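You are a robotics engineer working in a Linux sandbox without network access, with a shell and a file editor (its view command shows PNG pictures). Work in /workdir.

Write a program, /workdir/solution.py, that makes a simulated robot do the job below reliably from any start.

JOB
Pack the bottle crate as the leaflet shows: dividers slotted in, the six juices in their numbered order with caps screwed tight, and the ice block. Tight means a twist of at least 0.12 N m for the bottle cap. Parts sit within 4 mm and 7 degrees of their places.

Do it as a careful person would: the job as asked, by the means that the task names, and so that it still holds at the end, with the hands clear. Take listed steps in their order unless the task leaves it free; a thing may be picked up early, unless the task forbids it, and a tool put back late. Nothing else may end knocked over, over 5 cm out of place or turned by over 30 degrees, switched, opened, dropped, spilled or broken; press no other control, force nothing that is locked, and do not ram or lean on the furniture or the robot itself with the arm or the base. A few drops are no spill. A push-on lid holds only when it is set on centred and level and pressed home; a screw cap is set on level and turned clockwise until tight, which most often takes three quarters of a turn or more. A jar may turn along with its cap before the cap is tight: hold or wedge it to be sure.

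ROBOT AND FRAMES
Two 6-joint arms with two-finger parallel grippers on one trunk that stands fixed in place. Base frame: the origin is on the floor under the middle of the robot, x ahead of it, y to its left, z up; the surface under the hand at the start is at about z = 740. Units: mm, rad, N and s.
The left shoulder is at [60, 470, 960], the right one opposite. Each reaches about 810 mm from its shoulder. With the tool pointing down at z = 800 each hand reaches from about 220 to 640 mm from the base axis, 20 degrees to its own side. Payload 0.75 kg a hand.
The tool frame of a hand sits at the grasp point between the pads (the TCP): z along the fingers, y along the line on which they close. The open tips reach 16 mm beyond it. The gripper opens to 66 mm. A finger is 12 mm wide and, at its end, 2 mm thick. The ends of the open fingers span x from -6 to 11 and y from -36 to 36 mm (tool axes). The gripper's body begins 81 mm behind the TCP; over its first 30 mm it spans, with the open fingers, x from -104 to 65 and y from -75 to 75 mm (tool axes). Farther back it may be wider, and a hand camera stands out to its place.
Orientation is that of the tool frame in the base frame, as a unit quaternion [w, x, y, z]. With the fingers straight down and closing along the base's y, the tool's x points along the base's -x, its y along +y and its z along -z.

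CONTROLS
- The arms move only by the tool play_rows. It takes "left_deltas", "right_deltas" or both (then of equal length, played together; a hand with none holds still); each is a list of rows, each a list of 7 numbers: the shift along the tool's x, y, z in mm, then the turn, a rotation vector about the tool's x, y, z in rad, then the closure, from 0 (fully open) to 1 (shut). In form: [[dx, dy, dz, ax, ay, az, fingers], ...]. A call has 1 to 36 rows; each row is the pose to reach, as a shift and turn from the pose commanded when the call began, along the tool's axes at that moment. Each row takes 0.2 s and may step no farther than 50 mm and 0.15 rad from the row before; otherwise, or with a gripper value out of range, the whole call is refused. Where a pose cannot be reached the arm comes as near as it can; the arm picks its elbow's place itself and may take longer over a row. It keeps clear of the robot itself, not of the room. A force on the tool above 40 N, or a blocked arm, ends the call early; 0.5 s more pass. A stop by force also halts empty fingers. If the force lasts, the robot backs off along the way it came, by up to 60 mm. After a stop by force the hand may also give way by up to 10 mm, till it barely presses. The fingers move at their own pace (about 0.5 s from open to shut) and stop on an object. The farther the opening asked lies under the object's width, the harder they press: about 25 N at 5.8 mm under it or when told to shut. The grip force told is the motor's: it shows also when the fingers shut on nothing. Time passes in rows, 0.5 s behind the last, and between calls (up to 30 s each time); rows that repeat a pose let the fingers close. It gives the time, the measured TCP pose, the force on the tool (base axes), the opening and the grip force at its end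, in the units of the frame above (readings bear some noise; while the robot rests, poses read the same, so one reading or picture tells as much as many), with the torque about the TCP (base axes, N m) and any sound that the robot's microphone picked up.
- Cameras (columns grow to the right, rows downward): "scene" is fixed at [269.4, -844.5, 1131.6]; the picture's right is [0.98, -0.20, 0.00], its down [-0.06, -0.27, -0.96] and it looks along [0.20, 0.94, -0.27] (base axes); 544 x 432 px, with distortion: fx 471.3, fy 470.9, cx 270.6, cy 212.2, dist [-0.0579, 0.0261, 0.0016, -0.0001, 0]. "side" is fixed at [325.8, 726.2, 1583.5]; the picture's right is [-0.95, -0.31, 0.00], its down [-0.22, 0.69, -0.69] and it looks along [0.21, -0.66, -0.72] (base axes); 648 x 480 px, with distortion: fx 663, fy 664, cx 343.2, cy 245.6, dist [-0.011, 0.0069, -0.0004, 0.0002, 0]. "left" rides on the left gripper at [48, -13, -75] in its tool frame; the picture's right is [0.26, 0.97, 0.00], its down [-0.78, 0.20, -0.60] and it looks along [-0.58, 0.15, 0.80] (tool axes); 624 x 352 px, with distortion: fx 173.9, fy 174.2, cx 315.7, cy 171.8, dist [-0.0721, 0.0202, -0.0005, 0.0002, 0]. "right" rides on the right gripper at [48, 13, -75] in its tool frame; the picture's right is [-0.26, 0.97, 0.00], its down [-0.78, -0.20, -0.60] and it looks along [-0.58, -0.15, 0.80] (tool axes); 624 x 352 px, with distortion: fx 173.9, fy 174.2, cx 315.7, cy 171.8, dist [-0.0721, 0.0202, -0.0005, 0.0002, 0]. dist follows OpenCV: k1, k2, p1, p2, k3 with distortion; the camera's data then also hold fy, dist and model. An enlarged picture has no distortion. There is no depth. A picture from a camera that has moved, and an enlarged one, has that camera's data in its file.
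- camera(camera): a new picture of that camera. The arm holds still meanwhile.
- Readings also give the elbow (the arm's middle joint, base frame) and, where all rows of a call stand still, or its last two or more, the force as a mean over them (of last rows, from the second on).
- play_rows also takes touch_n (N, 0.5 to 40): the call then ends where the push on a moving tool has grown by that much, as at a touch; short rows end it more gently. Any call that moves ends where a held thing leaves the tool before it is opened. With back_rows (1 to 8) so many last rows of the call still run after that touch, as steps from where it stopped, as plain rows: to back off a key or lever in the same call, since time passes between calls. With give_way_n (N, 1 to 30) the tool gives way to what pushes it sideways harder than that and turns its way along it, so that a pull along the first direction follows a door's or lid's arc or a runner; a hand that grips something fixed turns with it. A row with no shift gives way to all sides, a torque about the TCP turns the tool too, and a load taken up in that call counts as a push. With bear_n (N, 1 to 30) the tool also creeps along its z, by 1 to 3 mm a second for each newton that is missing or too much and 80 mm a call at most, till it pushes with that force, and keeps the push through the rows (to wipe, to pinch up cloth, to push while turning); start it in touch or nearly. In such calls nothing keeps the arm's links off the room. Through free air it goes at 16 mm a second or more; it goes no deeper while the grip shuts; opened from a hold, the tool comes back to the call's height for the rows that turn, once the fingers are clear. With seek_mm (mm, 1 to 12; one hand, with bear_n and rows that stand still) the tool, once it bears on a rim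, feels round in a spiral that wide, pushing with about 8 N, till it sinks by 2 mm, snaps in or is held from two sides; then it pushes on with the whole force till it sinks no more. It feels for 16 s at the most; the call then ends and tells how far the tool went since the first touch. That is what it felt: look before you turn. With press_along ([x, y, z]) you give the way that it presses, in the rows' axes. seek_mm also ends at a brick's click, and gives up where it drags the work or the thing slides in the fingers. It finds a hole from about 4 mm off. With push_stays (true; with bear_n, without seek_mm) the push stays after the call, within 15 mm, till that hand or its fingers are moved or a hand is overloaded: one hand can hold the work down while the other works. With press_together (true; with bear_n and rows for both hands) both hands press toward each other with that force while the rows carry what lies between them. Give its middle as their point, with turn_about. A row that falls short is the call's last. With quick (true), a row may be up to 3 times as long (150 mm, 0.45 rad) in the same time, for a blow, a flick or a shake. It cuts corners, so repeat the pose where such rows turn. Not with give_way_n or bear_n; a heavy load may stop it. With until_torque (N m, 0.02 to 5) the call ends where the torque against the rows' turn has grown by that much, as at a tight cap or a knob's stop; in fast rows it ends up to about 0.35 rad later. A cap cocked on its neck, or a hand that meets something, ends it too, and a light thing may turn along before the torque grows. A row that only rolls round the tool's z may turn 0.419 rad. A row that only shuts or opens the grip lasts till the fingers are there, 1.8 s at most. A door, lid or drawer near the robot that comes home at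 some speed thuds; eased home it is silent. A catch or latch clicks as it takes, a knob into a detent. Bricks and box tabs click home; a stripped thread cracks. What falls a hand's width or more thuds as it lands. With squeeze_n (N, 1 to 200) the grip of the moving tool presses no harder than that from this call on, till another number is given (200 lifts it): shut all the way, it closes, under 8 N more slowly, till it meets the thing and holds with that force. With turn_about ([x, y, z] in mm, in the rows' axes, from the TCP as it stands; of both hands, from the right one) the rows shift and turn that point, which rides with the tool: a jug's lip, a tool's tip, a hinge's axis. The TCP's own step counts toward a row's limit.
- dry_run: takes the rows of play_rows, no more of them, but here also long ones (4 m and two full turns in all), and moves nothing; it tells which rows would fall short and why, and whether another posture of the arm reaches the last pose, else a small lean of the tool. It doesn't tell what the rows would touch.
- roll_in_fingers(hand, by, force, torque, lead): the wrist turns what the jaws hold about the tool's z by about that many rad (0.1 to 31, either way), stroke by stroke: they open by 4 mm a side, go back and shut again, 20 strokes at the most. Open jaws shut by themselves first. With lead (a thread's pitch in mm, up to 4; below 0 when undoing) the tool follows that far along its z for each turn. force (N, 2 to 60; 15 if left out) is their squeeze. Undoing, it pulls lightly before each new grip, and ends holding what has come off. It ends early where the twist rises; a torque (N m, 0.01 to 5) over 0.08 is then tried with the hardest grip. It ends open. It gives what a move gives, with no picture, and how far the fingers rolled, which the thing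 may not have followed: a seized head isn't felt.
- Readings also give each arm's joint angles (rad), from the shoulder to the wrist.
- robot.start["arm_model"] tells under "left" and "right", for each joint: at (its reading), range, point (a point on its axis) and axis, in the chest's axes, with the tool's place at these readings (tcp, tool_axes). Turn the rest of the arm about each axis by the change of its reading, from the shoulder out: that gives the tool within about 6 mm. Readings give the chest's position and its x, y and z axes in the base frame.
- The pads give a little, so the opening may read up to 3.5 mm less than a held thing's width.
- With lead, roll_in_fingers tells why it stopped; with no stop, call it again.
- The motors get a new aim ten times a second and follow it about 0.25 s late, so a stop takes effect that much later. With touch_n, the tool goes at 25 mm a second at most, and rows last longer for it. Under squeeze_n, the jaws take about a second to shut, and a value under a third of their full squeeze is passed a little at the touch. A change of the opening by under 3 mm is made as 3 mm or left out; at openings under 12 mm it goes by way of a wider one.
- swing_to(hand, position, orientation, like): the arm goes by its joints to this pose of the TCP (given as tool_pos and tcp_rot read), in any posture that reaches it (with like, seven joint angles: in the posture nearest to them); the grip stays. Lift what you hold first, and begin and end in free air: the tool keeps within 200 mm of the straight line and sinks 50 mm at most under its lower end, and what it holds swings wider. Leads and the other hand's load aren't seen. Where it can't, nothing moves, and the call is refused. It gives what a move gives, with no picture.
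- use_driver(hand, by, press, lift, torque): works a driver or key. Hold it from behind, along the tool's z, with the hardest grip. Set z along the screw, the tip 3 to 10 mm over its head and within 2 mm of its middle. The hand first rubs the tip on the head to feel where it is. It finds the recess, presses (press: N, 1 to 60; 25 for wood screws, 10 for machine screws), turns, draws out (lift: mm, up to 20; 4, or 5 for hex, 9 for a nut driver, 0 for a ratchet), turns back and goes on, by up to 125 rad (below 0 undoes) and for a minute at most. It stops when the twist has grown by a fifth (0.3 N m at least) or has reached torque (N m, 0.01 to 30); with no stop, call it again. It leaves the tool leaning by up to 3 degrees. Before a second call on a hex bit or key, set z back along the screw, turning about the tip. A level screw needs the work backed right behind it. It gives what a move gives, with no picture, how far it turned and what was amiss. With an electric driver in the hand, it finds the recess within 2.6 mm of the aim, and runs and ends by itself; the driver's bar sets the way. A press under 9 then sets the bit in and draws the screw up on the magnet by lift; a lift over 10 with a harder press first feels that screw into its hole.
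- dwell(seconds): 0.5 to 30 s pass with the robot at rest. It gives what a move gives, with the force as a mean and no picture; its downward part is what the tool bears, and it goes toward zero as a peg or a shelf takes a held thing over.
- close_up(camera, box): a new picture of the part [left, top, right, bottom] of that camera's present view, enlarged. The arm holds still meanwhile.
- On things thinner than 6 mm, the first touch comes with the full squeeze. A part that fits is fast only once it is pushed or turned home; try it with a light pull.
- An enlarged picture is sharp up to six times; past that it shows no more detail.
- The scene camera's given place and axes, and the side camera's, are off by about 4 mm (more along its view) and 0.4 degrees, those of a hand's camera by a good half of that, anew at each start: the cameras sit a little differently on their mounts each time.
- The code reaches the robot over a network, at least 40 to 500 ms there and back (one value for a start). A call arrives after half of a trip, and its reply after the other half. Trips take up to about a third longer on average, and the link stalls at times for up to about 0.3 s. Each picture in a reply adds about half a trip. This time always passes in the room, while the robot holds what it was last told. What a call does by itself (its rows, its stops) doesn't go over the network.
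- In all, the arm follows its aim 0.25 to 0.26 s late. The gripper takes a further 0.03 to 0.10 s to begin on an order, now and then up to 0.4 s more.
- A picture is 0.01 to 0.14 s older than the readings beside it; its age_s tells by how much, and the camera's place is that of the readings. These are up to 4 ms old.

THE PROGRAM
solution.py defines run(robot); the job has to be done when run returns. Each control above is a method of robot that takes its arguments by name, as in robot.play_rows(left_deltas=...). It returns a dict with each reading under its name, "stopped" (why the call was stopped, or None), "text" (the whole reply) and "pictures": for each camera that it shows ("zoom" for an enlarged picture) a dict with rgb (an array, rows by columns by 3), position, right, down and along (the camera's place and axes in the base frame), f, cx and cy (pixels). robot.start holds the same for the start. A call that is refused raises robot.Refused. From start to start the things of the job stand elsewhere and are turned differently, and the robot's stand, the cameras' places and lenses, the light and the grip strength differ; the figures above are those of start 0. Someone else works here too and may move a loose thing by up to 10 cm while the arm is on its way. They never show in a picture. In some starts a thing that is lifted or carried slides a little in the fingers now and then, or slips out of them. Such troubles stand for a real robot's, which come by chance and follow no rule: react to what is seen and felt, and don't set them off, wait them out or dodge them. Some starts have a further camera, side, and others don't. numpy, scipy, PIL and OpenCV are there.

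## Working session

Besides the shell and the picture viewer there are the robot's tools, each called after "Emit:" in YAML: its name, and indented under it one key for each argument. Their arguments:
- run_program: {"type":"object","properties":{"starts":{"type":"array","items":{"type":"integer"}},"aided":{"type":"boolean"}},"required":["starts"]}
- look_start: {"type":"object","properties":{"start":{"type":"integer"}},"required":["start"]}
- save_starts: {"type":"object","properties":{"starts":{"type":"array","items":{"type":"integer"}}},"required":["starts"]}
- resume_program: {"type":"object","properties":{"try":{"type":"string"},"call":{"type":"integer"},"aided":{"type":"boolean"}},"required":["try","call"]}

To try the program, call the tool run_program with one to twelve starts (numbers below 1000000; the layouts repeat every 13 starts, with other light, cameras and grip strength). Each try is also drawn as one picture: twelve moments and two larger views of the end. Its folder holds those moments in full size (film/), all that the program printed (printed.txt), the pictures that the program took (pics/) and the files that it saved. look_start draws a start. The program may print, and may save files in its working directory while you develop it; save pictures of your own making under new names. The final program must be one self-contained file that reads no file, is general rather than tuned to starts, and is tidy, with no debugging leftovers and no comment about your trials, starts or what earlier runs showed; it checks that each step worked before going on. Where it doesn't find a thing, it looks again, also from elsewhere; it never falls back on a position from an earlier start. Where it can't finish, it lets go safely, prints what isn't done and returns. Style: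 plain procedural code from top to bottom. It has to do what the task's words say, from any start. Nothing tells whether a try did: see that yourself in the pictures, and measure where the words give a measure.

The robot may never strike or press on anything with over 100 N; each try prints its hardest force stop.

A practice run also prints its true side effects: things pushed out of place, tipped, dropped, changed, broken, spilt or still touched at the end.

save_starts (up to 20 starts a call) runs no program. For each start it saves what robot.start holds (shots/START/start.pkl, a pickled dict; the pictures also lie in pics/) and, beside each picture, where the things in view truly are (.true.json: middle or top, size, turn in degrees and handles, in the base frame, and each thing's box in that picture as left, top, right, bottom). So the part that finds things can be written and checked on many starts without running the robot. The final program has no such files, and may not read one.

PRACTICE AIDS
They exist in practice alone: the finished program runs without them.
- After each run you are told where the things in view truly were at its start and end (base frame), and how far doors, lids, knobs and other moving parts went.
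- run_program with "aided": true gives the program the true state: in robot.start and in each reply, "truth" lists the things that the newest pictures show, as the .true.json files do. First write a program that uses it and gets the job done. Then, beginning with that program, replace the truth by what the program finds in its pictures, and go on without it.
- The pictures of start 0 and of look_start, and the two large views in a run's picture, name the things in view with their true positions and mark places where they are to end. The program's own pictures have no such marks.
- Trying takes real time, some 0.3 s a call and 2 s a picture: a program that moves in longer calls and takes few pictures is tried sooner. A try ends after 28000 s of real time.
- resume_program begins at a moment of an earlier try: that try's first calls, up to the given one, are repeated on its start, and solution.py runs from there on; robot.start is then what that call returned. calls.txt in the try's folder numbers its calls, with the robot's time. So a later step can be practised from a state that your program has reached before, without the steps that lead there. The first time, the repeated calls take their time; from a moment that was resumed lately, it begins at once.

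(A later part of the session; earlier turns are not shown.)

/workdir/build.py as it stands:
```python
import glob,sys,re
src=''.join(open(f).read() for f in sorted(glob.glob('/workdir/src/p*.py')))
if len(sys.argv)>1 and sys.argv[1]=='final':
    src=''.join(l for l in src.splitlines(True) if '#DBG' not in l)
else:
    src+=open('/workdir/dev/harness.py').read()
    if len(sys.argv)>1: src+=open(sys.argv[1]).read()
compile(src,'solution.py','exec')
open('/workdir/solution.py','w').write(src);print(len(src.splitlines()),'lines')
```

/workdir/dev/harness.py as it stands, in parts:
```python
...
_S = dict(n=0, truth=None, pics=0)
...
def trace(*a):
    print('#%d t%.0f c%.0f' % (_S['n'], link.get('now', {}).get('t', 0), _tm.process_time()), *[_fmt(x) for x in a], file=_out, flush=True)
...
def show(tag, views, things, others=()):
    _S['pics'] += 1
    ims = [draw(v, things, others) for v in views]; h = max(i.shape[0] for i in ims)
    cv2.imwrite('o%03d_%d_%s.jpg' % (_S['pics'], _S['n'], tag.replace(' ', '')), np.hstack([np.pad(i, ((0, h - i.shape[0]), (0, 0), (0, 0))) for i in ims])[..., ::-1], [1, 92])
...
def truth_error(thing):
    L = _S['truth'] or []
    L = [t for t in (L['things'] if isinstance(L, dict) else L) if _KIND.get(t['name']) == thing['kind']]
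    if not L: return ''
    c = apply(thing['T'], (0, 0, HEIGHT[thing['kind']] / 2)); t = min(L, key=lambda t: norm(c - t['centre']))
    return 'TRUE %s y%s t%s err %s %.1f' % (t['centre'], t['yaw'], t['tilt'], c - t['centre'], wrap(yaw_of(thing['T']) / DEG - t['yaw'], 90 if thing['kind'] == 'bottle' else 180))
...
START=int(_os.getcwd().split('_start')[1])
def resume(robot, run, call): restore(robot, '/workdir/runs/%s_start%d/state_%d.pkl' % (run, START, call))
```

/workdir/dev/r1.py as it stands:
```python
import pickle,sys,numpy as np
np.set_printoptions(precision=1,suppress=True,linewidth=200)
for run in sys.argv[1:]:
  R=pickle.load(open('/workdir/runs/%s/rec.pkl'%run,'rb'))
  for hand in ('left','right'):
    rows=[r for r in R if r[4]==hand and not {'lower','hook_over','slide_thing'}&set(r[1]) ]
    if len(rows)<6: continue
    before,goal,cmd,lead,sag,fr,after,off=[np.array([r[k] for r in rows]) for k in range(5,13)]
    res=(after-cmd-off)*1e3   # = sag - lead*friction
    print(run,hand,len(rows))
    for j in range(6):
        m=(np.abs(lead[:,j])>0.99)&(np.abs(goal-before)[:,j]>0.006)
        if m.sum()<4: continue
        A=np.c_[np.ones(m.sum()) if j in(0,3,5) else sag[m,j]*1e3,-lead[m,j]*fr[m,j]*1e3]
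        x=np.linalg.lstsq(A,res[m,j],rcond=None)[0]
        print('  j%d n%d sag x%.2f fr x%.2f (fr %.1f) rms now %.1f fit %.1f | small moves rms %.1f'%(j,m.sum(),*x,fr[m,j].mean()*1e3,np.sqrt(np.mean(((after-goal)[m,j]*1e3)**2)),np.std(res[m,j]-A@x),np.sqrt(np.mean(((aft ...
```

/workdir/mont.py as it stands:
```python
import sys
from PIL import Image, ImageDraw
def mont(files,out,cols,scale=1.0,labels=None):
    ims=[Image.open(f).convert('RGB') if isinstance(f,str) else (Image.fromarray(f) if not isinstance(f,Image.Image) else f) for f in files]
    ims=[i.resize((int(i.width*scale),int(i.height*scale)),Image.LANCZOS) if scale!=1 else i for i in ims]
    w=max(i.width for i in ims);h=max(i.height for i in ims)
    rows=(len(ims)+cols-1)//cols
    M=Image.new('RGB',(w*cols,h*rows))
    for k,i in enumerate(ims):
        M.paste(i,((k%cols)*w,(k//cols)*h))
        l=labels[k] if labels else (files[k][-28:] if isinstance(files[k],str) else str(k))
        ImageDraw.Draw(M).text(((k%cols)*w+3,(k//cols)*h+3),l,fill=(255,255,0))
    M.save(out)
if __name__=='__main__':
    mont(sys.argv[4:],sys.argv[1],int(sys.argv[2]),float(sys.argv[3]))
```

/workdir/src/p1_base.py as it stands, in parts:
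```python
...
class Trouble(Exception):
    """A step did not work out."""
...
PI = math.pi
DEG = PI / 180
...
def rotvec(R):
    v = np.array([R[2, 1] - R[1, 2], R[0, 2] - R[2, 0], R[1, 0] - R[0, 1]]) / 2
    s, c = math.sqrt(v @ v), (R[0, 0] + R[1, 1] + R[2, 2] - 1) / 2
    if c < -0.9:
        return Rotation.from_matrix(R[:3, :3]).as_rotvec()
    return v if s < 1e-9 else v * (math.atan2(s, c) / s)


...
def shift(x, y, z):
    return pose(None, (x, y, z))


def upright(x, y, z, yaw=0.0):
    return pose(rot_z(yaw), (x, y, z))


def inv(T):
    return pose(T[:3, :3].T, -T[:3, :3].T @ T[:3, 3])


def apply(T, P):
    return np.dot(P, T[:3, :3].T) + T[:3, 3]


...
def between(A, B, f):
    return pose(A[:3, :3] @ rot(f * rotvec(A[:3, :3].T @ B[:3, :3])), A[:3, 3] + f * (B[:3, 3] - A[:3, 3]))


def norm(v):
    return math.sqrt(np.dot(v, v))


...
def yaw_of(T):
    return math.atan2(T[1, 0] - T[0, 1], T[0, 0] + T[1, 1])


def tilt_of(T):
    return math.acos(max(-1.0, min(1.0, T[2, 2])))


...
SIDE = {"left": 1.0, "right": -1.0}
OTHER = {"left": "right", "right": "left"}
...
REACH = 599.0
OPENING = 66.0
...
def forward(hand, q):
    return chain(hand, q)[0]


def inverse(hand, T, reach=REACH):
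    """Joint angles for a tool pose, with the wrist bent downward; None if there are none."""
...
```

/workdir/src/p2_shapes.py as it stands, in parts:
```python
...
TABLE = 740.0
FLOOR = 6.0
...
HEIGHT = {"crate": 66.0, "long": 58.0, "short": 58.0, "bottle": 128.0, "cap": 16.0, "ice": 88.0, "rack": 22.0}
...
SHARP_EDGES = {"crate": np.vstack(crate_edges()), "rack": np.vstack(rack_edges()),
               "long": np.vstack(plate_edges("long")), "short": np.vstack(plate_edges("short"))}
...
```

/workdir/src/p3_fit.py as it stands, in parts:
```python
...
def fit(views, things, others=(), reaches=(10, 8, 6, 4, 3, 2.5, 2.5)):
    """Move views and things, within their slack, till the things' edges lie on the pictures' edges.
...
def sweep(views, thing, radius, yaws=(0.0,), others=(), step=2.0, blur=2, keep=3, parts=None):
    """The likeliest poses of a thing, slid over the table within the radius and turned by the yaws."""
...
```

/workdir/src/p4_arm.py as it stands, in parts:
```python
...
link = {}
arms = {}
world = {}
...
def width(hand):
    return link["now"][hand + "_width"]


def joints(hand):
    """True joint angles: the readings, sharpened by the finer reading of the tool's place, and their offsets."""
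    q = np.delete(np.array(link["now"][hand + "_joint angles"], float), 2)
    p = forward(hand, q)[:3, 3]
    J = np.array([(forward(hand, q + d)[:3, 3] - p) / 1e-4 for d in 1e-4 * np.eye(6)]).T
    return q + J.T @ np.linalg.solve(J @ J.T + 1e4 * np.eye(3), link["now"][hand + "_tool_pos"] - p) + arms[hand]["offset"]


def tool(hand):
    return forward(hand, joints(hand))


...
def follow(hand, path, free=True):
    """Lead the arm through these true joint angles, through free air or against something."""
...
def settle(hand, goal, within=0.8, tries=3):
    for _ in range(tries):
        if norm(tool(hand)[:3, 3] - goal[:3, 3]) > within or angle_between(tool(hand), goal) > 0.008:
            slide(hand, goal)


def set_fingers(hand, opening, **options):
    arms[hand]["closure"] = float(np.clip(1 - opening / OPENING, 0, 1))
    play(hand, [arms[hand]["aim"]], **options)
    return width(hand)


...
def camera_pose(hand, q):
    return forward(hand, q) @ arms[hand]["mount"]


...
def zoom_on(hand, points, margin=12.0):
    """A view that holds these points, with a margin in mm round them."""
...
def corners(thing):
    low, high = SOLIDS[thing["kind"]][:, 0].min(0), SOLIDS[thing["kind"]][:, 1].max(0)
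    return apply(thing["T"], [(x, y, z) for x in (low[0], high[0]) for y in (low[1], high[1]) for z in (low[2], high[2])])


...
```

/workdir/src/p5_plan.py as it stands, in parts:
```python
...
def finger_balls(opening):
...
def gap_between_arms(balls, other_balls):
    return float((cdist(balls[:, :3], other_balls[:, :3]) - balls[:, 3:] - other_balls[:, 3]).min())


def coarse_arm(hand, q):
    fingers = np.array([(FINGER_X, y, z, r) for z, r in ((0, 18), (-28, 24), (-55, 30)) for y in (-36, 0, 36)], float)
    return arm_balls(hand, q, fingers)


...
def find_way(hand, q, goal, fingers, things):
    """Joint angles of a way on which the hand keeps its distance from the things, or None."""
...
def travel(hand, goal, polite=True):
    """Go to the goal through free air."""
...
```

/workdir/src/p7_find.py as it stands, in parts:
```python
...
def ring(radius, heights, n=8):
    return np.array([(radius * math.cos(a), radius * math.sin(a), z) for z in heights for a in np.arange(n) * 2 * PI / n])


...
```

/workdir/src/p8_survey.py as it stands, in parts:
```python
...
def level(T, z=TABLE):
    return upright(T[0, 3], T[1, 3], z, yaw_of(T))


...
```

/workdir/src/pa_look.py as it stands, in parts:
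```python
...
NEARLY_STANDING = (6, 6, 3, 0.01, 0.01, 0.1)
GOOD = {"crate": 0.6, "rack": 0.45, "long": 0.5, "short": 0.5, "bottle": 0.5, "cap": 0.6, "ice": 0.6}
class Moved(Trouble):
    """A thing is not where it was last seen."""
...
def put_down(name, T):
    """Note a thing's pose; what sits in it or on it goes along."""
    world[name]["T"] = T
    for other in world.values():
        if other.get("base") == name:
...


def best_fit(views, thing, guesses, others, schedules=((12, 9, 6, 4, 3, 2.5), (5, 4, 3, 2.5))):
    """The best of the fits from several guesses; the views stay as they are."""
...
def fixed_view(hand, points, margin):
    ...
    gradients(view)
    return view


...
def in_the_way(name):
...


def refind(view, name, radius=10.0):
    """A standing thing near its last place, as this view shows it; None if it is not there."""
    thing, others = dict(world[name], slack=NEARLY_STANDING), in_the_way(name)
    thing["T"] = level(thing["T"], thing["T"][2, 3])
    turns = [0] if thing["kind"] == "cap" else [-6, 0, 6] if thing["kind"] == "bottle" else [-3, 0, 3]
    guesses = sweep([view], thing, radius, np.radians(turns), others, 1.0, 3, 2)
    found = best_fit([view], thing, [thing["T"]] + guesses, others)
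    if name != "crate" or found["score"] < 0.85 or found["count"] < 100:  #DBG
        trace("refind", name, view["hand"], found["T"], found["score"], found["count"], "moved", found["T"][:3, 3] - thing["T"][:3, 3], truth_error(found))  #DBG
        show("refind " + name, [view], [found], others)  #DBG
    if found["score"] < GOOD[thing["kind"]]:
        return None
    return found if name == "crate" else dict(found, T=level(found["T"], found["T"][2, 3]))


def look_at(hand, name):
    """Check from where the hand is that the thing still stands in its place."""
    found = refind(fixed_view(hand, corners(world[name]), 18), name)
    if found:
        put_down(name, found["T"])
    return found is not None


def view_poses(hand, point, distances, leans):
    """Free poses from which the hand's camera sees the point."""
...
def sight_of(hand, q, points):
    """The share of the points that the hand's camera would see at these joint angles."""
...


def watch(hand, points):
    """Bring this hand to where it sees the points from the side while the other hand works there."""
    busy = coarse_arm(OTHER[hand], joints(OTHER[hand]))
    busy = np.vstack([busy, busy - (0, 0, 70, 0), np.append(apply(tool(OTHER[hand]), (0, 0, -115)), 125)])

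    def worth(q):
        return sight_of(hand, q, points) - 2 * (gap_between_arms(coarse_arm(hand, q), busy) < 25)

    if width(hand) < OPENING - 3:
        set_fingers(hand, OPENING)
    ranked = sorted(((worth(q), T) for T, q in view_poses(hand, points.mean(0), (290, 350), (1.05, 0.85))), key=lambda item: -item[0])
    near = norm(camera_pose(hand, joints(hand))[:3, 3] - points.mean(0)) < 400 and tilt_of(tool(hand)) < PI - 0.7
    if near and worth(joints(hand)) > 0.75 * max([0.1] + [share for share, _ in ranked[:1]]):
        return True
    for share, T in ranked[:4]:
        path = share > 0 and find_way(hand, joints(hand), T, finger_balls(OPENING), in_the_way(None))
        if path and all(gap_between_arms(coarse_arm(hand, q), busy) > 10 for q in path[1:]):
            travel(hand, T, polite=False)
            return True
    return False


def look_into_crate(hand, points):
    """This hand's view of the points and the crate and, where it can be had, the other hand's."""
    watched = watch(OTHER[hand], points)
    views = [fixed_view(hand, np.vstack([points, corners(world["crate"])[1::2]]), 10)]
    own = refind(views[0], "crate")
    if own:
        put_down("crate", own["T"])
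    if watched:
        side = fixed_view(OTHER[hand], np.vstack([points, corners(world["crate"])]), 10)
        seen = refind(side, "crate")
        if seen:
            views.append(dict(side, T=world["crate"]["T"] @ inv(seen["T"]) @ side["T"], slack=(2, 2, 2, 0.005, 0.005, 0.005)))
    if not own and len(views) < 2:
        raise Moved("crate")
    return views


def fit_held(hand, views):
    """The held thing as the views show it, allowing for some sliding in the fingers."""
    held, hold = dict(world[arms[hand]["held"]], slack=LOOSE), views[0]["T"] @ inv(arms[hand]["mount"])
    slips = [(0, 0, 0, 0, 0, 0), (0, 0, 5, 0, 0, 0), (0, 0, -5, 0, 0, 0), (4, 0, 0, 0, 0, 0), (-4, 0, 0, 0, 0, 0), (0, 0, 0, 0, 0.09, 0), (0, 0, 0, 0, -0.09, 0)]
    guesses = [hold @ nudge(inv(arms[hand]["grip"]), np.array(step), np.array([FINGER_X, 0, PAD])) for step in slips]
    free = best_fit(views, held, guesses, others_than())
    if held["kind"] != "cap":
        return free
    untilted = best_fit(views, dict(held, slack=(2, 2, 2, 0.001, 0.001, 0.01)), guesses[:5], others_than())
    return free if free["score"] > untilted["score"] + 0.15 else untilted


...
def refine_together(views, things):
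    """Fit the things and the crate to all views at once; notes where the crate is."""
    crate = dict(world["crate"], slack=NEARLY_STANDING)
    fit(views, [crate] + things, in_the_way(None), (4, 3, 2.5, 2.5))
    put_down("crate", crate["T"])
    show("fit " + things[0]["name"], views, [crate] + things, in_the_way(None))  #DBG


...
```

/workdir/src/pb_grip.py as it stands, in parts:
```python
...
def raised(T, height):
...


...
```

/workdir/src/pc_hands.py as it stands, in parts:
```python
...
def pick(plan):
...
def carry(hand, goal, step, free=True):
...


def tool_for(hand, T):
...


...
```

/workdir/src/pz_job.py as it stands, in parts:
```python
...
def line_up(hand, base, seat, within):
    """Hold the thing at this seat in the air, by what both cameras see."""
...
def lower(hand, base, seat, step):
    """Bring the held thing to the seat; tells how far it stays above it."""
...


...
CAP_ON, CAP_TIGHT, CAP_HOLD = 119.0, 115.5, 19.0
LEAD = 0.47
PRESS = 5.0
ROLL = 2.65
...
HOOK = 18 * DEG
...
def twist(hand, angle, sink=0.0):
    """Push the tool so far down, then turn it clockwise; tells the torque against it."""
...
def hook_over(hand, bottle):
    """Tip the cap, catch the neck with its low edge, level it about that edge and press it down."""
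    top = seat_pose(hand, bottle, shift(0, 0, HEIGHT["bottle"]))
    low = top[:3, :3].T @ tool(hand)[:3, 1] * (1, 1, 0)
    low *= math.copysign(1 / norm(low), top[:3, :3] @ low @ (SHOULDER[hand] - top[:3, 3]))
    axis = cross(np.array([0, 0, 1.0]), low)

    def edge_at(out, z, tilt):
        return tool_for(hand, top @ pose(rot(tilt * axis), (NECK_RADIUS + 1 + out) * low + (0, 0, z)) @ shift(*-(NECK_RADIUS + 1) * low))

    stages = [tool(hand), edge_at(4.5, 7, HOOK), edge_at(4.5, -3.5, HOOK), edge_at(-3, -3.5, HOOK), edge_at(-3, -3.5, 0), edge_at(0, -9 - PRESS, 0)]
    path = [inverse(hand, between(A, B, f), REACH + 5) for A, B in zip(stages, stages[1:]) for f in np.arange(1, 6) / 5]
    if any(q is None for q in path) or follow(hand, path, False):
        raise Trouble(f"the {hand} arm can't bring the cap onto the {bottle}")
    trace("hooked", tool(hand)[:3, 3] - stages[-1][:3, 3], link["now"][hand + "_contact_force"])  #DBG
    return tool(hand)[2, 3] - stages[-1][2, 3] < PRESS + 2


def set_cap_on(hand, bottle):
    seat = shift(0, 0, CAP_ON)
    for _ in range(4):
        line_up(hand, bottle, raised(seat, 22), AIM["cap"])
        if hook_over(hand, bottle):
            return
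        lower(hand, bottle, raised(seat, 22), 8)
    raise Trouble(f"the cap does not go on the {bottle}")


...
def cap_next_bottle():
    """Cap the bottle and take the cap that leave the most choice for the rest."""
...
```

```bash
cd /workdir; cat > s.sh <<'E'
#!/bin/bash
# usage: s.sh run 'pattern' [width]
grep -E "$2" /workdir/runs/$1/out.txt | sed -E 's/^#([0-9]+) t[0-9]+ c[0-9]+/\1/; s/\.0([],])/\1/g; s/\. / /g; s/\.\]/]/g; s/TRUE /T/g; s/,//g; s/ +/ /g; s/\[ /[/g; s/([ [-])0\./\1./g' | cut -c1-${3:-200}
E
chmod +x s.sh; ./s.sh 030_start2 "hooked|centred|tight|straighten|capped|TIGHT|Trouble|Error|Moved|STOP|SOUND|seated|entered" 230
```

```text
460 hooked [.8 2.8 5.4] [-.7 .4 14]
462 centred [-0 -.1 .4]
472 centred [.3 -.5 -1.3]
481 tight 8.30 [0 .04 .08 .05 .03 .09 .05 .06 .05 .1 .22 .24 .38] z 882.24 [.8 1.9 0]
483 straighten [-.03 -.02]
488 capped bottle 2 2 115.21 7.07 .88 .69 T[316 -47 869] y36.0 t0 err [-1.3 1.2 2.1] -81.3 T[316 -47 810] y-142.0 t0 err [-1.6 .7 1.8] 7.6 T[348 -40 773] y-52.0 t0 err [-1 .7 .7] .6
504 hooked [5.4 3.3 14.1] [.1 .8 19.5]
511 hooked [4.7 5.2 13.3] [.5 2 19.5]
518 hooked [.6 4.2 6.2] [-1.2 1 12.2]
521 centred [.4 .3 .8]
531 centred [-.6 .5 .2]
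541 tight 8.20 [0 .08 .06 .06 .08 .05 .07 .07 .06 .13 .19 .23 .26 .36] z 882.08 [-1 -1.9 .2]
543 straighten [-.01 -.01]
548 capped bottle 3 2 114.49 .26 .90 .80 T[351 -87 869] y92.0 t0 err [-.7 .5 .6] 37.1 T[351 -87 810] y129.0 t0 err [-.7 .4 1.1] -.1 T[348 -40 773] y-52.0 t0 err [-.6 .2 -.2] .6
562 hooked [-1.2 1.9 6.5] [-1.4 -1.4 15]
566 centred [.6 -.5 .3]
574 centred [.4 -.1 -.7]
585 tight 8.50 [0 .05 .07 .06 .06 .06 .01 .04 .05 .04 .17 .17 .22 .26 .35] z 878.76 [1 .8 8]
587 straighten [-.03 -.08]
591 capped bottle 6 1 114.94 -2.45 .93 .79 T[352 -87 869] y91.0 t0 err [45.3 34 0 ] 34.9 T[398 -54 810] y129.0 t0 err [-2 1.9 .1] -2.8 T[349 -40 773] y-52.0 t0 err [-1.4 .6 .5] .7
613 hooked [-.1 1.7 3 ] [1.1 2.3 13.6]
617 centred [.5 .8 1.4]
626 centred [.4 0 -.3]
635 tight 8.30 [0 .04 .06 .05 .06 .08 .01 .03 .09 .09 .22 .26 .29] z 881.45 [.3 -2 3.6]
637 straighten [-.01 0]
642 capped bottle 1 2 114.73 .66 .86 .71 T[283 0 869] y80.0 t0 err [.1 1.4 1.2] 46.8 T[283 0 810] y-50.0 t0 err [-.6 1.5 1.4] -.9 T[349 -40 773] y-52.0 t0 err [-.3 2.5 .7] .4
660 hooked [-1 1.5 4.8] [.1 .4 14.9]
664 centred [-2.1 .7 .9]
674 centred [-1.1 -1 -3.2]
684 tight 8.20 [0 .07 .07 .05 .07 .06 .05 .06 .05 .18 .18 .21 .26 .32] z 877.35 [1.4 .5 .3]
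686 straighten [-.08 -.04]
690 capped bottle 5 1 115.46 1.71 .91 .87 T[359 -10 869] y-7.0 t0 err [-1 .3 1.7] -42.8 T[359 -10 810] y40.0 t0 err [-.9 .4 1.2] .1 T[349 -40 773] y-52.0 t0 err [-1.1 .8 1.1] .4
726 hooked [.2 -1.2 3.8] [1.1 -1.7 13.5]
730 centred [-2.1 -1 .1]
739 centred [.6 -.6 -0 ]
748 tight 8.30 [0 .05 .03 .06 .08 .05 .06 .07 .05 .09 .21 .24 .47] z 884.52 [1.7 -6.4 -.5]
750 straighten [-.01 -.05]
754 capped bottle 4 1 114.73 -7.07 .85 .79 T[329 35 869] y-48.0 t0 err [-.1 -.5 -.3] -10.7 T[329 35 810] y-142.0 t0 err [-.7 -.7 -0 ] -6.7 T[349 -39 773] y-52.0 t0 err [.4 -.4 .4] .4
 raise Moved("crate")
<run_path>.Moved: crate
```

```bash
cd /workdir; ./s.sh 030_start2 "held|line up|hooked|lowered" 220 | awk '$1>=495 && $1<=518'; echo; ./s.sh 030_start2 "." 200 | awk '$1>=755' | grep -v "^ " | tail -22; ls runs/030_start2/*.jpg | tail -5; python3 dev/r1.py 030_start2
```

```text
500 held cap 2 [.85 .69] 2 in hand [-1 -.1 .5] [0 -0 0] T[351 -89 902] y-175.0 t1 err [.7 .4 -.1] -31.6 T[350 -89 810] y128.0 t0 err [-.2 .6 -.2] -3.9
500 line up [0 -.2 6.9] [.3 .4 -0 ]
503 held cap 2 [.84 .73] 2 in hand [.2 0 -.3] [0 -0 -0] T[352 -89 893] y-174.0 t0 err [.3 .4 .9] -32.6 T[350 -89 810] y128.0 t0 err [1 .5 -.1] -.7
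503 line up [1.9 .3 -.3] [-.4 .5 0 ]
504 hooked [5.4 3.3 14.1] [.1 .8 19.5]
505 lowered 141.00 [1.2 .3 -.9] [-.1 .2 -3.1]
507 held cap 2 [.84 .73] 2 in hand [1.2 .5 -.4] [2.9 -7 -3.1] T[355 -89 895] y-176.0 t7 err [.2 .8 .1] -27.4 T[350 -90 810] y129.0 t0 err [1.2 1 .1] -.9
507 line up [-1.8 -.9 -.7] [3.7 -8.5 0 ]
510 held cap 2 [.86 .78] 2 in hand [-0 .2 .1] [-0 -0 0] T[351 -89 894] y-176.0 t3 err [1 .8 .3] -27.5 T[350 -90 810] y129.0 t0 err [.5 .9 .2] -3.7
510 line up [.8 -1.3 -.4] [0 .6 -0 ]
511 hooked [4.7 5.2 13.3] [.5 2 19.5]
512 lowered 141.00 [-.1 0 .8] [1.1 .6 -2.5]
514 held cap 2 [.93 .76] 2 in hand [1.8 -0 -.6] [1.3 -8.8 -.2] T[351 -90 897] y-179.0 t7 err [.9 .6 -.5] -24.4 T[350 -90 810] y128.0 t0 err [.6 .9 -.1] -3.0
514 line up [1.5 .5 1.8] [5.2 -6.8 0 ]
517 held cap 2 [.93 .69] 2 in hand [-.1 -.1 -.2] [0 0 0] T[351 -90 894] y-179.0 t3 err [1.1 .4 .8] -24.6 T[350 -90 810] y128.0 t0 err [1.1 .2 -.1] -.8
517 line up [1.4 .4 -.1] [-.3 -.1 0 ]
518 hooked [.6 4.2 6.2] [-1.2 1 12.2]

809 refind crate right <371.0 -56.8 734.4 y-50.9 t0.0> .64 69 moved [8.1 1.9 .2] T[349 -39 773] y-52.0 t0 err [22 -17.8 -5.6] 1.1
810 refind crate left <368.8 -46.6 727.6 y-52.0 t0.4> .66 142 moved [-2.2 10.3 -6.8] T[349 -39 773] y-52.0 t0 err [19.6 -7.6 -12.4] -.0
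810 held ice [.72] 2 in hand [-.8 0 .2] [-2.8 2.8 .5] T[420 -123 853] y38.0 t3 err [-1.7 .8 1.1] .1
810 line up [-5 5.9 2 ] [3 1 -.8]
814 refind crate right <381.9 -55.5 733.8 y-49.2 t0.4> .53 112 moved [10.7 1.6 -0 ] T[349 -39 773] y-52.0 t0 err [32.7 -16.7 -6.2] 2.8
815 refind crate left <369.3 -46.9 727.2 y-51.6 t0.4> .66 146 moved [-1.9 10.2 -6.6] T[349 -39 773] y-52.0 t0 err [20.2 -8.1 -12.8] .4
815 held ice [.76] 2 in hand [.7 -.2 .7] [-.7 -1.3 -.5] T[424 -124 850] y39.0 t1 err [-1.3 1.2 .5] .6
815 line up [-0 1.7 -1.6] [.8 -1.2 .8]
818 refind crate right <378.3 -60.7 734.1 y-50.5 t0.0> .54 69 moved [6.8 -2.8 -.1] T[349 -39 773] y-52.0 t0 err [29.3 -21.7 -5.9] 1.5
819 refind crate left <368.4 -46.7 727.3 y-51.3 t0.3> .63 147 moved [-3.2 11.1 -6.9] T[349 -39 773] y-52.0 t0 err [19.4 -7.9 -12.7] .7
819 held ice [.78] 2 in hand [-0 0 -0] [0 0 0] T[425 -123 852] y38.0 t1 err [-.9 .5 .6] .8
819 line up [-.4 1.4 -.1] [-.1 -0 .1]
823 refind crate right <379.2 -61.8 734.7 y-50.3 t0.0> .53 69 moved [7.1 -2.9 .4] T[349 -39 773] y-52.0 t0 err [30.2 -22.8 -5.3] 1.7
824 refind crate left <365.2 -45.5 729.7 y-51.3 t0.4> .68 162 moved [-7 13.3 -4.6] T[349 -39 773] y-52.0 t0 err [16.2 -6.7 -10.3] .7
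824 held ice [.74] 2 in hand [-0 -0 0] [-0 -0 -0] T[427 -124 853] y39.0 t0 err [-1.5 .7 .3] .1
824 line up [.4 1.3 .7] [0 -.3 .3]
826 lowered 54.00 [3.4 3.1 17.6] [-2.1 -1.1 24.4]
828 refind crate right <368.7 -64.0 736.7 y-52.0 t0.1> .60 76 moved [-4.1 -4.1 2.4] T[349 -39 773] y-52.0 t0 err [19.6 -24.9 -3.3] -.0
829 refind crate left <373.9 -48.1 725.1 y-51.7 t0.7> .59 147 moved [1.1 11.8 -9.3] T[349 -39 773] y-52.0 t0 err [24.7 -9.5 -14.9] .3
829 EXC Traceback (most recent call last):
<run_path>.Moved: crate
829 END
runs/030_start2/o076_823_refindcrate.jpg
runs/030_start2/o077_824_refindcrate.jpg
runs/030_start2/o078_824_fitice.jpg
runs/030_start2/o079_828_refindcrate.jpg
runs/030_start2/o080_829_refindcrate.jpg
030_start2 left 22
  j0 n11 sag x-0.15 fr x1.52 (fr 1.6) rms now 4.4 fit 4.4 | small moves rms 3.4
  j1 n17 sag x0.92 fr x0.95 (fr 14.7) rms now 5.3 fit 5.4 | small moves rms 2.7
  j2 n17 sag x0.76 fr x1.11 (fr 7.2) rms now 5.4 fit 4.9 | small moves rms 3.0
  j3 n8 sag x4.74 fr x0.93 (fr 3.4) rms now 8.4 fit 6.9 | small moves rms 2.9
  j4 n17 sag x1.41 fr x1.41 (fr 4.2) rms now 4.5 fit 4.4 | small moves rms 2.5
  j5 n12 sag x-3.59 fr x1.06 (fr 2.9) rms now 6.8 fit 5.8 | small moves rms 3.4
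030_start2 right 128
  j0 n36 sag x-0.26 fr x1.25 (fr 1.7) rms now 2.8 fit 2.8 | small moves rms 2.1
  j1 n72 sag x1.01 fr x0.99 (fr 15.2) rms now 3.2 fit 3.4 | small moves rms 2.6
  j2 n76 sag x1.09 fr x1.06 (fr 8.0) rms now 4.9 fit 4.9 | small moves rms 3.8
  j3 n41 sag x-5.16 fr x1.44 (fr 4.1) rms now 8.4 fit 7.2 | small moves rms 2.8
  j4 n80 sag x0.34 fr x0.99 (fr 4.0) rms now 5.0 fit 4.8 | small moves rms 3.6
  j5 n51 sag x1.30 fr x1.25 (fr 4.3) rms now 7.3 fit 8.2 | small moves rms 3.6
```

```bash
cd /workdir; ./s.sh 030_start2 "." 170 | awk '$1>=754 && $1<809' | grep -v "^ " | grep -E "plan|refind crate|line up|lowered" | head -22; ls runs/030_start2/*fitice*; python3 mont.py m.png 1 1 $(ls runs/030_start2/*fitice* | sed -n '2p;4p')
```

```text
754 plan ice right lean 45.00 cost 3.78 drop .00 <490.0 -180.0 740.0 y94.1 t0.0> []
768 plan ice right lean .00 cost .85 drop 18.00 <402.1 -106.3 747.0 y38.4 t0.6> []
782 refind crate left <345.9 -35.7 742.0 y-51.1 t0.1> .76 46 moved [-2.1 3.6 .3] T[349 -39 773] y-52.0 t0 err [-3.1 3.2 2 ] .9
782 line up [1.3 -.9 6.8] [-.2 .8 -.1]
786 refind crate left <346.2 -36.4 741.6 y-50.9 t0.1> .74 49 moved [-2.1 2.9 -.3] T[349 -39 773] y-52.0 t0 err [-2.8 2.5 1.6] 1.1
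786 line up [-.9 -1.4 .6] [-.3 -.2 -0 ]
787 lowered 74.00 [-1.8 .3 -2.6] [.9 -.4 -.5]
788 refind crate right <351.7 -44.7 741.4 y-51.3 t0.0> .84 87 moved [3.5 -5.4 -.5] T[349 -39 773] y-52.0 t0 err [2.7 -5.7 1.4] .7
789 refind crate left <350.6 -38.0 739.6 y-52.0 t0.1> .88 24 moved [-1.2 6.7 -1.8] T[349 -39 773] y-52.0 t0 err [1.6 .9 -.4] -.0
789 line up [-1.2 7.7 -.1] [-.4 .8 .3]
794 refind crate left <352.2 -39.5 737.1 y-51.9 t0.1> .87 23 moved [-.4 5.9 -1.4] T[349 -39 773] y-52.0 t0 err [3.3 -.5 -2.9] .1
794 line up [.3 1.8 3.3] [.4 -.4 .2]
796 refind crate right <357.6 -52.0 735.8 y-51.8 t0.0> .84 85 moved [5.3 -6.8 -.2] T[349 -39 773] y-52.0 t0 err [8.6 -13 -4.2] .2
797 refind crate left <356.6 -43.1 733.6 y-52.2 t0.1> .83 23 moved [-1 8.9 -2.3] T[349 -39 773] y-52.0 t0 err [7.6 -4.2 -6.4] -.2
797 line up [-1.6 7.7 -4.2] [1.4 .7 -.2]
801 refind crate right <363.0 -58.9 734.8 y-51.6 t0.1> .75 84 moved [5.2 -6.5 .2] T[349 -39 773] y-52.0 t0 err [14 -19.8 -5.2] .4
802 refind crate left <360.4 -45.5 731.1 y-52.7 t0.2> .75 19 moved [-2.5 13.4 -3.7] T[349 -39 773] y-52.0 t0 err [11.5 -6.7 -8.9] -.7
802 line up [.3 3.3 6.7] [-4.9 -.1 .1]
806 lowered 54.00 [6.2 -.4 18.8] [-2 -2.9 25.2]
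runs/030_start2/o053_782_fitice.jpg
runs/030_start2/o055_786_fitice.jpg
runs/030_start2/o058_789_fitice.jpg
runs/030_start2/o060_794_fitice.jpg
runs/030_start2/o063_797_fitice.jpg
runs/030_start2/o066_802_fitice.jpg
runs/030_start2/o069_810_fitice.jpg
runs/030_start2/o072_815_fitice.jpg
runs/030_start2/o075_819_fitice.jpg
runs/030_start2/o078_824_fitice.jpg
```

View /workdir/m.png

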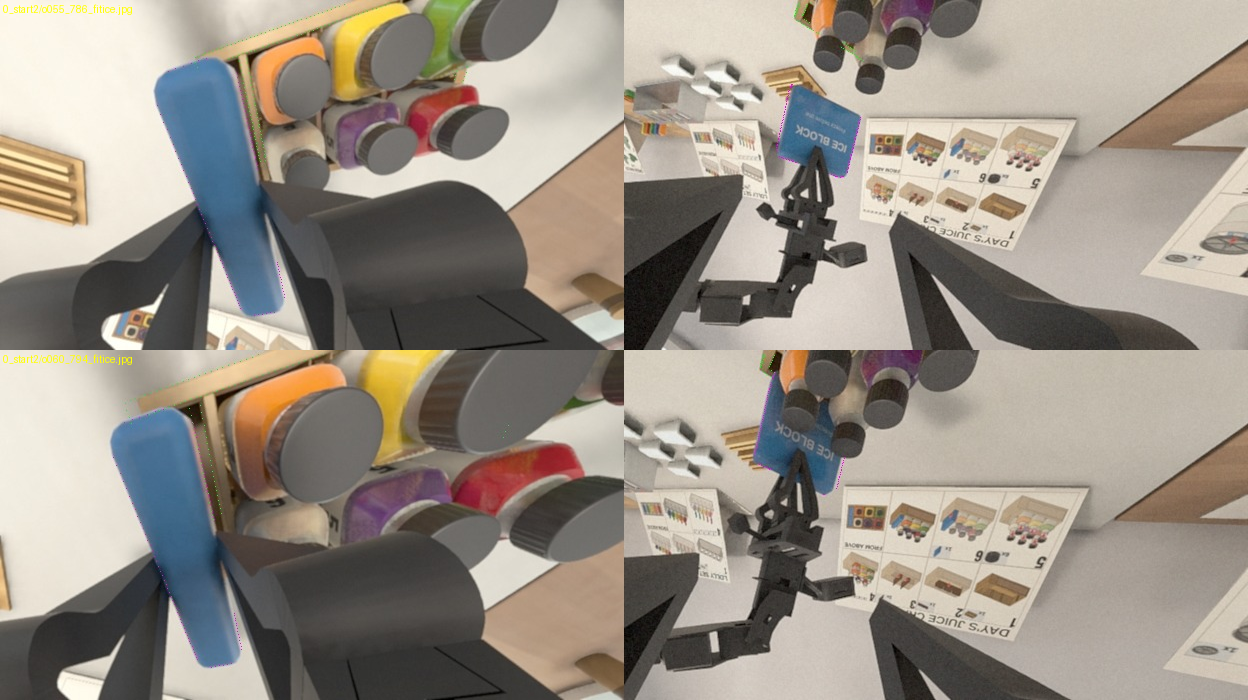

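```bash
cd /workdir; python3 - <<'E'
p='src/pa_look.py'; s=open(p).read()
old=s[s.index('def refind('):s.index('def look_at(')]
new='''def refind(view, name, radius=10.0):
    """A standing thing near its last place, as this view shows it; None if it is not there."""
    start, others = level(world[name]["T"], TABLE + FLOOR * ("base" in world[name])), in_the_way(name)
    thing = dict(world[name], T=start, slack=NEARLY_STANDING)
    turns = [0] if thing["kind"] == "cap" else [-6, 0, 6] if thing["kind"] == "bottle" else [-3, 0, 3]
    fits = [best_fit([view], thing, [T], others) for T in [start] + sweep([view], thing, radius, np.radians(turns), others, 1.0, 3, 2)]
    found = max(fits, key=lambda f: f["score"] - 2 * norm(f["T"][:3, 3] - start[:3, 3]) / max(f["count"], 30) * (name == "crate"))
    if name != "crate" or found["score"] < 0.85 or found["count"] < 100:  #DBG
        trace("refind", name, view["hand"], found["T"], found["score"], found["count"], "moved", found["T"][:3, 3] - thing["T"][:3, 3], truth_error(found))  #DBG
        show("refind " + name, [view], [found], others)  #DBG
    if found["score"] < GOOD[thing["kind"]]:
        return None
    return found if name == "crate" else dict(found, T=level(found["T"], found["T"][2, 3]))


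'''
s=s.replace(old,new)
old=s[s.index('def watch('):s.index('def fit_held(')]
new='''def watch(hand, points):
    """Bring this hand to where it sees the points and the crate from the side while the other hand works there."""
    busy = coarse_arm(OTHER[hand], joints(OTHER[hand]))
    busy = np.vstack([busy, busy - (0, 0, 70, 0), np.append(apply(tool(OTHER[hand]), (0, 0, -115)), 125)])
    outline_of_crate = apply(world["crate"]["T"], SHARP_EDGES["crate"][::6, :3])
    middle = (2 * points.mean(0) + world["crate"]["T"][:3, 3]) / 3

    def worth(q):
        return (sight_of(hand, q, points) * min(1.0, 5 * sight_of(hand, q, outline_of_crate)) ** 2
                - 2 * (gap_between_arms(coarse_arm(hand, q), busy) < 25))

    if width(hand) < OPENING - 3:
        set_fingers(hand, OPENING)
    ranked = sorted(((worth(q), T) for T, q in view_poses(hand, middle, (290, 350, 410), (1.05, 0.85))), key=lambda item: -item[0])
    near = norm(camera_pose(hand, joints(hand))[:3, 3] - middle) < 450 and tilt_of(tool(hand)) < PI - 0.7
    if near and worth(joints(hand)) > 0.75 * max([0.1] + [share for share, _ in ranked[:1]]):
        return True
    for share, T in ranked[:6]:
        path = share > 0.05 and find_way(hand, joints(hand), T, finger_balls(OPENING), in_the_way(None))
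        if path and all(gap_between_arms(coarse_arm(hand, q), busy) > 10 for q in path[1:]):
            travel(hand, T, polite=False)
            return True
    return False


def look_into_crate(hand, points):
    """This hand's view of the points and the crate and, where it can be had, the other hand's."""
    watched = watch(OTHER[hand], points)
    views = [fixed_view(hand, np.vstack([points, corners(world["crate"])[1::2]]), 10)]
    own = refind(views[0], "crate")
    if own:
        put_down("crate", own["T"])
    if watched:
        side = fixed_view(OTHER[hand], np.vstack([points, corners(world["crate"])]), 10)
        seen = refind(side, "crate")
        if seen and seen["count"] * seen["score"] > 65:
            views.append(dict(side, T=world["crate"]["T"] @ inv(seen["T"]) @ side["T"], slack=(2, 2, 2, 0.005, 0.005, 0.005)))
    if not own and len(views) < 2:
        raise Moved("crate")
    return views


'''
s=s.replace(old,new)
s=s.replace('''    crate = dict(world["crate"], slack=NEARLY_STANDING)
    fit(views, [crate]''','''    crate = dict(world["crate"], slack=(2, 2, 1, 0.005, 0.005, 0.02))
    fit(views, [crate]''')
open(p,'w').write(s)

p='src/pz_job.py'; s=open(p).read()
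old=s[s.index('    stages = [tool(hand), edge_at'):s.index('def set_cap_on')]
new='''    stages = [edge_at(4.5, 5, HOOK), edge_at(4, -3, HOOK), edge_at(-1, -4.5, HOOK), edge_at(-3, -6, 0.7 * HOOK), edge_at(-3, -7, 0.2 * HOOK),
              edge_at(0, CAP_ON - HEIGHT["bottle"] - PRESS, 0)]
    carry(hand, stages[0], 8)
    settle(hand, stages[0], 1.0, 2)
    path = [inverse(hand, between(A, B, f), REACH + 5) for A, B in zip(stages, stages[1:]) for f in np.arange(1, 5) / 4]
    if any(q is None for q in path) or follow(hand, path, False):
        raise Trouble(f"the {hand} arm can't bring the cap onto the {bottle}")
    trace("hooked", tool(hand)[:3, 3] - stages[-1][:3, 3], link["now"][hand + "_contact_force"])  #DBG
    return tool(hand)[2, 3] - stages[-1][2, 3] < PRESS + 3.5


'''
s=s.replace(old,new).replace('PRESS = 5.0','PRESS = 3.0')
open(p,'w').write(s)
E
cat > dev/t7.py <<'E'
def dev_run(robot):
    resume(robot,'021',{2:441,4:379}[START])
    def screw(plan,bottle):
        hand=plan['hand']; pick(plan)
        above = tool_for(hand, raised(plan["goal"], 30))
        turn = -ROLL + SIDE[hand] * inverse(hand, above)[5]
        seat=shift(0,0,CAP_ON); rng=np.random.default_rng(1)
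        for b in ['bottle 3','bottle 6','bottle 2']:
          travel(hand, tool_for(hand, level(world[b]['T'],746+149)@upright(0,0,0,yaw_of(plan['goal'])-yaw_of(world[b]['T'])-turn+0)))
          for dx,dy in [(0,0),(2,0),(-2,0),(0,2),(0,-2)]:
            line_up(hand,b,raised(seat,22),2.5)
            world[b]['T']=shift(dx,dy,0)@world[b]['T']
            ok=hook_over(hand,b)
            robot.camera(camera=hand)
            c=[t for t in _S['truth'] if t['name']=='bottle cap' and t['centre'][2]>800]
            trace('RESULT',b,dx,dy,ok,[(t['centre'],t['tilt']) for t in c])
            world[b]['T']=shift(-dx,-dy,0)@world[b]['T']
            twist(hand,-0.15);lower(hand,b,raised(seat,22),8);twist(hand,0.15)
        raise Trouble('done')
    globals()['screw_on']=screw
    cap_next_bottle()
E
python3 build.py dev/t7.py
```

```text
2239 lines
```

Emit:
resume_program:
  try: "021_start2"
  call: 441
  aided: true

```text
start 2: the program ran to its end; ended at 1031 s after 225 calls; force stops 0; side effects: day cap4 is still touched; picture: runs/031_start2/film.png
truly, at the start (base frame, mm): bottle crate middle [536.0, -14.0, 773.0], turned -95.0 degrees; long divider middle [697.0, -311.0, 775.0], turned -85.0 degrees; short divider middle [626.0, -318.0, 775.0], turned -85.0 degrees; short divider middle [662.0, -314.0, 775.0], turned -85.0 degrees; ice block middle [643.0, -13.0, 784.0], turned 93.0 degrees; juice bottle middle [398.0, 60.0, 804.0], turned -39.0 degrees; juice bottle middle [452.0, 237.0, 804.0], turned -104.0 degrees; juice bottle middle [272.0, 223.0, 804.0], turned -147.0 degrees; juice bottle middle [670.0, 170.0, 804.0], turned -76.0 degrees; juice bottle middle [550.0, 174.0, 804.0], turned 97.0 degrees; juice bottle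 middle [667.0, 91.0, 804.0], turned 104.0 degrees; bottle cap middle [507.0, -185.0, 748.0], turned -84.0 degrees; bottle cap middle [339.0, -266.0, 748.0], turned 26.0 degrees; bottle cap middle [423.0, -181.0, 748.0], turned -77.0 degrees; bottle cap middle [315.0, -148.0, 748.0], turned -50.0 degrees; bottle cap middle [362.0, -77.0, 748.0], turned -27.0 degrees
truly, at the end (base frame, mm): bottle crate middle [349.0, -38.0, 773.0], turned -52.0 degrees; long divider middle [340.0, -25.0, 775.0], turned -52.0 degrees; short divider middle [357.0, -48.0, 775.0], turned -142.0 degrees; short divider middle [322.0, -3.0, 775.0], turned -142.0 degrees; ice block middle [643.0, -13.0, 784.0], turned 93.0 degrees; juice bottle middle [283.0, 0.0, 810.0], turned -50.0 degrees; juice bottle middle [318.0, -45.0, 828.0], turned -143.0 degrees; juice bottle middle [351.0, -86.0, 810.0], turned 129.0 degrees; juice bottle middle [328.0, 36.0, 810.0], turned -141.0 degrees; juice bottle middle [363.0, -8.0, 810.0], turned 36.0 degrees; juice bottle middle [395.0, -54.0, 810.0], turned 126.0 degrees; bottle cap middle [507.0, -185.0, 748.0], turned -84.0 degrees; bottle cap middle [339.0, -266.0, 748.0], turned 26.0 degrees; bottle cap middle [423.0, -181.0, 748.0], turned -77.0 degrees; bottle cap middle [315.0, -148.0, 748.0], turned -50.0 degrees; bottle cap middle [321.0, -49.0, 891.0], turned 132.0 degrees
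EXC ~~~~~^^^^^^^
  File "solution.py", line 2239, in dev_run
    cap_next_bottle()
    ~~~~~~~~~~~~~~~^^
  File "solution.py", line 2120, in cap_next_bottle
    screw_on(plan, bottle)
    ~~~~~~~~^^^^^^^^^^^^^^
  File "solution.py", line 2237, in screw
    raise Trouble('done')
<run_path>.Trouble: done
```

```bash
cd /workdir; ./s.sh 031_start2 "hooked|RESULT|Trouble|Error|Moved|STOP" 120 | paste - - | cut -c1-140
```

```text
460 hooked [7.1 2.6 11.9] [-2.6 -4.8 14.4]	461 RESULT bottle 3 0 0 False [([361 -85 882] 4)]
469 hooked [5.1 3.4 10.5] [-3.2 -5.3 11.9]	470 RESULT bottle 3 2 0 False [([362 -85 881] 6)]
483 hooked [.9 3 3.7] [-4.3 -5.3 3.5]	484 RESULT bottle 3 -2 0 True [([354 -84 874] 7)]
498 hooked [1.6 1.8 3.4] [-5.2 -7.3 5.4]	499 RESULT bottle 3 0 2 True [([355 -82 874] 3)]
512 hooked [5 4.3 11 ] [-2.6 -4.1 12.1]	513 RESULT bottle 3 0 -2 False [([360 -85 885] 4)]
528 hooked [1.5 2 3.8] [-5.4 -6.2 3.5]	529 RESULT bottle 6 0 0 True [([399 -50 874] 6)]
540 hooked [3.8 4.1 16.1] [-6.3 -8 15.4]	541 RESULT bottle 6 2 0 False [([403 -48 886] 2)]
550 hooked [-.5 3.6 2.5] [-5.2 -5.8 3.1]	551 RESULT bottle 6 -2 0 True [([395 -49 873] 1)]
563 hooked [2.4 2.4 9.3] [-3.7 -4.4 7.7]	564 RESULT bottle 6 0 2 False [([402 -48 878] 19)]
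575 hooked [4.6 3.7 11.9] [-3.3 -5.3 10.4]	576 RESULT bottle 6 0 -2 False [([402 -52 883] 3)]
597 hooked [-.4 2.7 3.4] [-3.2 -7 4.3]	598 RESULT bottle 2 0 0 True [([318 -38 873] 1)]
615 hooked [4.8 5.7 11.6] [-1.7 -5.9 9.6]	616 RESULT bottle 2 2 0 False [([326 -39 882] 5)]
629 hooked [2.5 2.5 3 ] [-2.1 -4.4 3.9]	630 RESULT bottle 2 -2 0 True [([317 -43 874] 6)]
644 hooked [-.7 3.2 2.8] [-3.8 -5.3 4.3]	645 RESULT bottle 2 0 2 True [([318 -39 873] 0)]
662 hooked [-2.1 3.8 3.1] [-3 -2.7 2.6]	663 RESULT bottle 2 0 -2 True [([317 -44 873] 1)]
 raise Trouble('done')	<run_path>.Trouble: done
```

```bash
cd /workdir; cat > dev/t8.py <<'E'
def dev_run(robot):
    resume(robot,'021',{2:441,4:379}[START])
    def screw(plan,bottle):
        hand=plan['hand']; pick(plan)
        above = tool_for(hand, raised(plan["goal"], 30))
        turn = -ROLL + SIDE[hand] * inverse(hand, above)[5]
        seat=shift(0,0,CAP_ON); b='bottle 3'
        travel(hand, tool_for(hand, level(world[b]['T'],746+149)@upright(0,0,0,yaw_of(plan['goal'])-yaw_of(world[b]['T'])-turn+0)))
        line_up(hand,b,raised(seat,22),2.5)
        _f=follow; k=[0]
        def stepwise(h,path,free=True):
            if free: return _f(h,path,free)
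            for i in range(0,len(path),4):
                _f(h,path[i:i+4],False)
                v=zoom_on(OTHER[h],apply(world[b]['T'],ring(30,(105,150))),5); cv2.imwrite('look%d.png'%k[0],v['rgb'][...,::-1]); k[0]+=1
                c=[t for t in _S['truth'] if t['name']=='bottle cap' and t['centre'][2]>800]+[t for t in _S['truth'] if t['name']=='juice bottle' and t['centre'][1]<-75]
                want=forward(h,path[i+3]); cap=want@inv(arms[h]['grip'])
                trace('STEP',tool(h)[:3,3]-want[:3,3],rotvec(tool(h)@inv(want))/DEG,'cap wanted',apply(cap,(0,0,8)),[(t['centre'],t['tilt']) for t in c],link['now'][h+'_contact_force'])
        globals()['follow']=stepwise
        trace('STEP y',tool(hand)[:3,1],world[b]['T'],inv(arms[hand]['grip'])[:3,3])
        hook_over(hand,b)
        raise Trouble('done')
    globals()['screw_on']=screw
    cap_next_bottle()
E
python3 build.py dev/t8.py
```

```text
2242 lines
```

Emit:
resume_program:
  try: "021_start2"
  call: 441
  aided: true

```text
start 2: the program ran to its end; ended at 711 s after 30 calls; force stops 0; side effects: day cap4 is still touched; picture: runs/032_start2/film.png
truly, at the start (base frame, mm): bottle crate middle [536.0, -14.0, 773.0], turned -95.0 degrees; long divider middle [697.0, -311.0, 775.0], turned -85.0 degrees; short divider middle [626.0, -318.0, 775.0], turned -85.0 degrees; short divider middle [662.0, -314.0, 775.0], turned -85.0 degrees; ice block middle [643.0, -13.0, 784.0], turned 93.0 degrees; juice bottle middle [398.0, 60.0, 804.0], turned -39.0 degrees; juice bottle middle [452.0, 237.0, 804.0], turned -104.0 degrees; juice bottle middle [272.0, 223.0, 804.0], turned -147.0 degrees; juice bottle middle [670.0, 170.0, 804.0], turned -76.0 degrees; juice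 bottle middle [550.0, 174.0, 804.0], turned 97.0 degrees; juice bottle middle [667.0, 91.0, 804.0], turned 104.0 degrees; bottle cap middle [507.0, -185.0, 748.0], turned -84.0 degrees; bottle cap middle [339.0, -266.0, 748.0], turned 26.0 degrees; bottle cap middle [423.0, -181.0, 748.0], turned -77.0 degrees; bottle cap middle [315.0, -148.0, 748.0], turned -50.0 degrees; bottle cap middle [362.0, -77.0, 748.0], turned -27.0 degrees
truly, at the end (base frame, mm): bottle crate middle [349.0, -39.0, 773.0], turned -52.0 degrees; long divider middle [339.0, -27.0, 775.0], turned -52.0 degrees; short divider middle [356.0, -48.0, 775.0], turned -142.0 degrees; short divider middle [321.0, -4.0, 775.0], turned -142.0 degrees; ice block middle [643.0, -13.0, 784.0], turned 93.0 degrees; juice bottle middle [283.0, -1.0, 810.0], turned -50.0 degrees; juice bottle middle [316.0, -43.0, 810.0], turned -141.0 degrees; juice bottle middle [351.0, -86.0, 810.0], turned 129.0 degrees; juice bottle middle [327.0, 35.0, 810.0], turned -141.0 degrees; juice bottle middle [363.0, -9.0, 810.0], turned 36.0 degrees; juice bottle middle [396.0, -52.0, 810.0], turned 122.0 degrees; bottle cap middle [507.0, -185.0, 748.0], turned -84.0 degrees; bottle cap middle [339.0, -266.0, 748.0], turned 26.0 degrees; bottle cap middle [423.0, -181.0, 748.0], turned -77.0 degrees; bottle cap middle [315.0, -148.0, 748.0], turned -50.0 degrees; bottle cap middle [351.0, -86.0, 873.0], turned 130.0 degrees
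EXC ~~~~~^^^^^^^
  File "solution.py", line 2242, in dev_run
    cap_next_bottle()
    ~~~~~~~~~~~~~~~^^
  File "solution.py", line 2120, in cap_next_bottle
    screw_on(plan, bottle)
    ~~~~~~~~^^^^^^^^^^^^^^
  File "solution.py", line 2240, in screw
    raise Trouble('done')
<run_path>.Trouble: done
```

```bash
cd /workdir; ./s.sh 032_start2 "hooked|STEP|line up|Error|Moved|STOP" 200; python3 mont.py m.png 3 0.65 runs/032_start2/look?.png
```

```text
454 line up [1.8 2.2 7.6] [.1 .8 -0 ]
458 line up [-1.6 -.4 -1.7] [-0 -.3 0 ]
458 STEP y [.5 -.9 -0 ] <349.6 -86.8 746.9 y-57.8 t0.9> [-1.1 -.2 18.5]
463 STEP [.5 -0 -1.7] [0 .1 0 ] cap wanted [355.2 -93.8 883.8] [([357 -95 881] 19) ([351 -88 810] 0)] [.6 .5 1]
465 STEP [1.8 -1.6 -.5] [-.2 -.2 -0 ] cap wanted [352.6 -89.5 882.4] [([356 -92 881] 18) ([351 -88 810] 0)] [-3.4 -3.7 .6]
467 STEP [.8 -1 -.9] [-0 -0 .1] cap wanted [351 -86.9 879.9] [([353 -89 878] 13) ([351 -88 810] 0)] [-4.4 -5.6 .1]
469 STEP [.2 -1.1 -1.1] [-0 .1 -.2] cap wanted [350.1 -85.5 876.8] [([351 -87 875] 4) ([351 -87 810] 0)] [-4.6 -4.6 0]
471 STEP [-1.4 2.1 2.8] [.5 -0 .2] cap wanted [351.3 -87.6 870.9] [([351 -86 873] 0) ([351 -86 810] 0)] [-3.6 -4.7 3.6]
471 hooked [-1.4 2.1 2.8] [-3.6 -4.7 3.6]
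```

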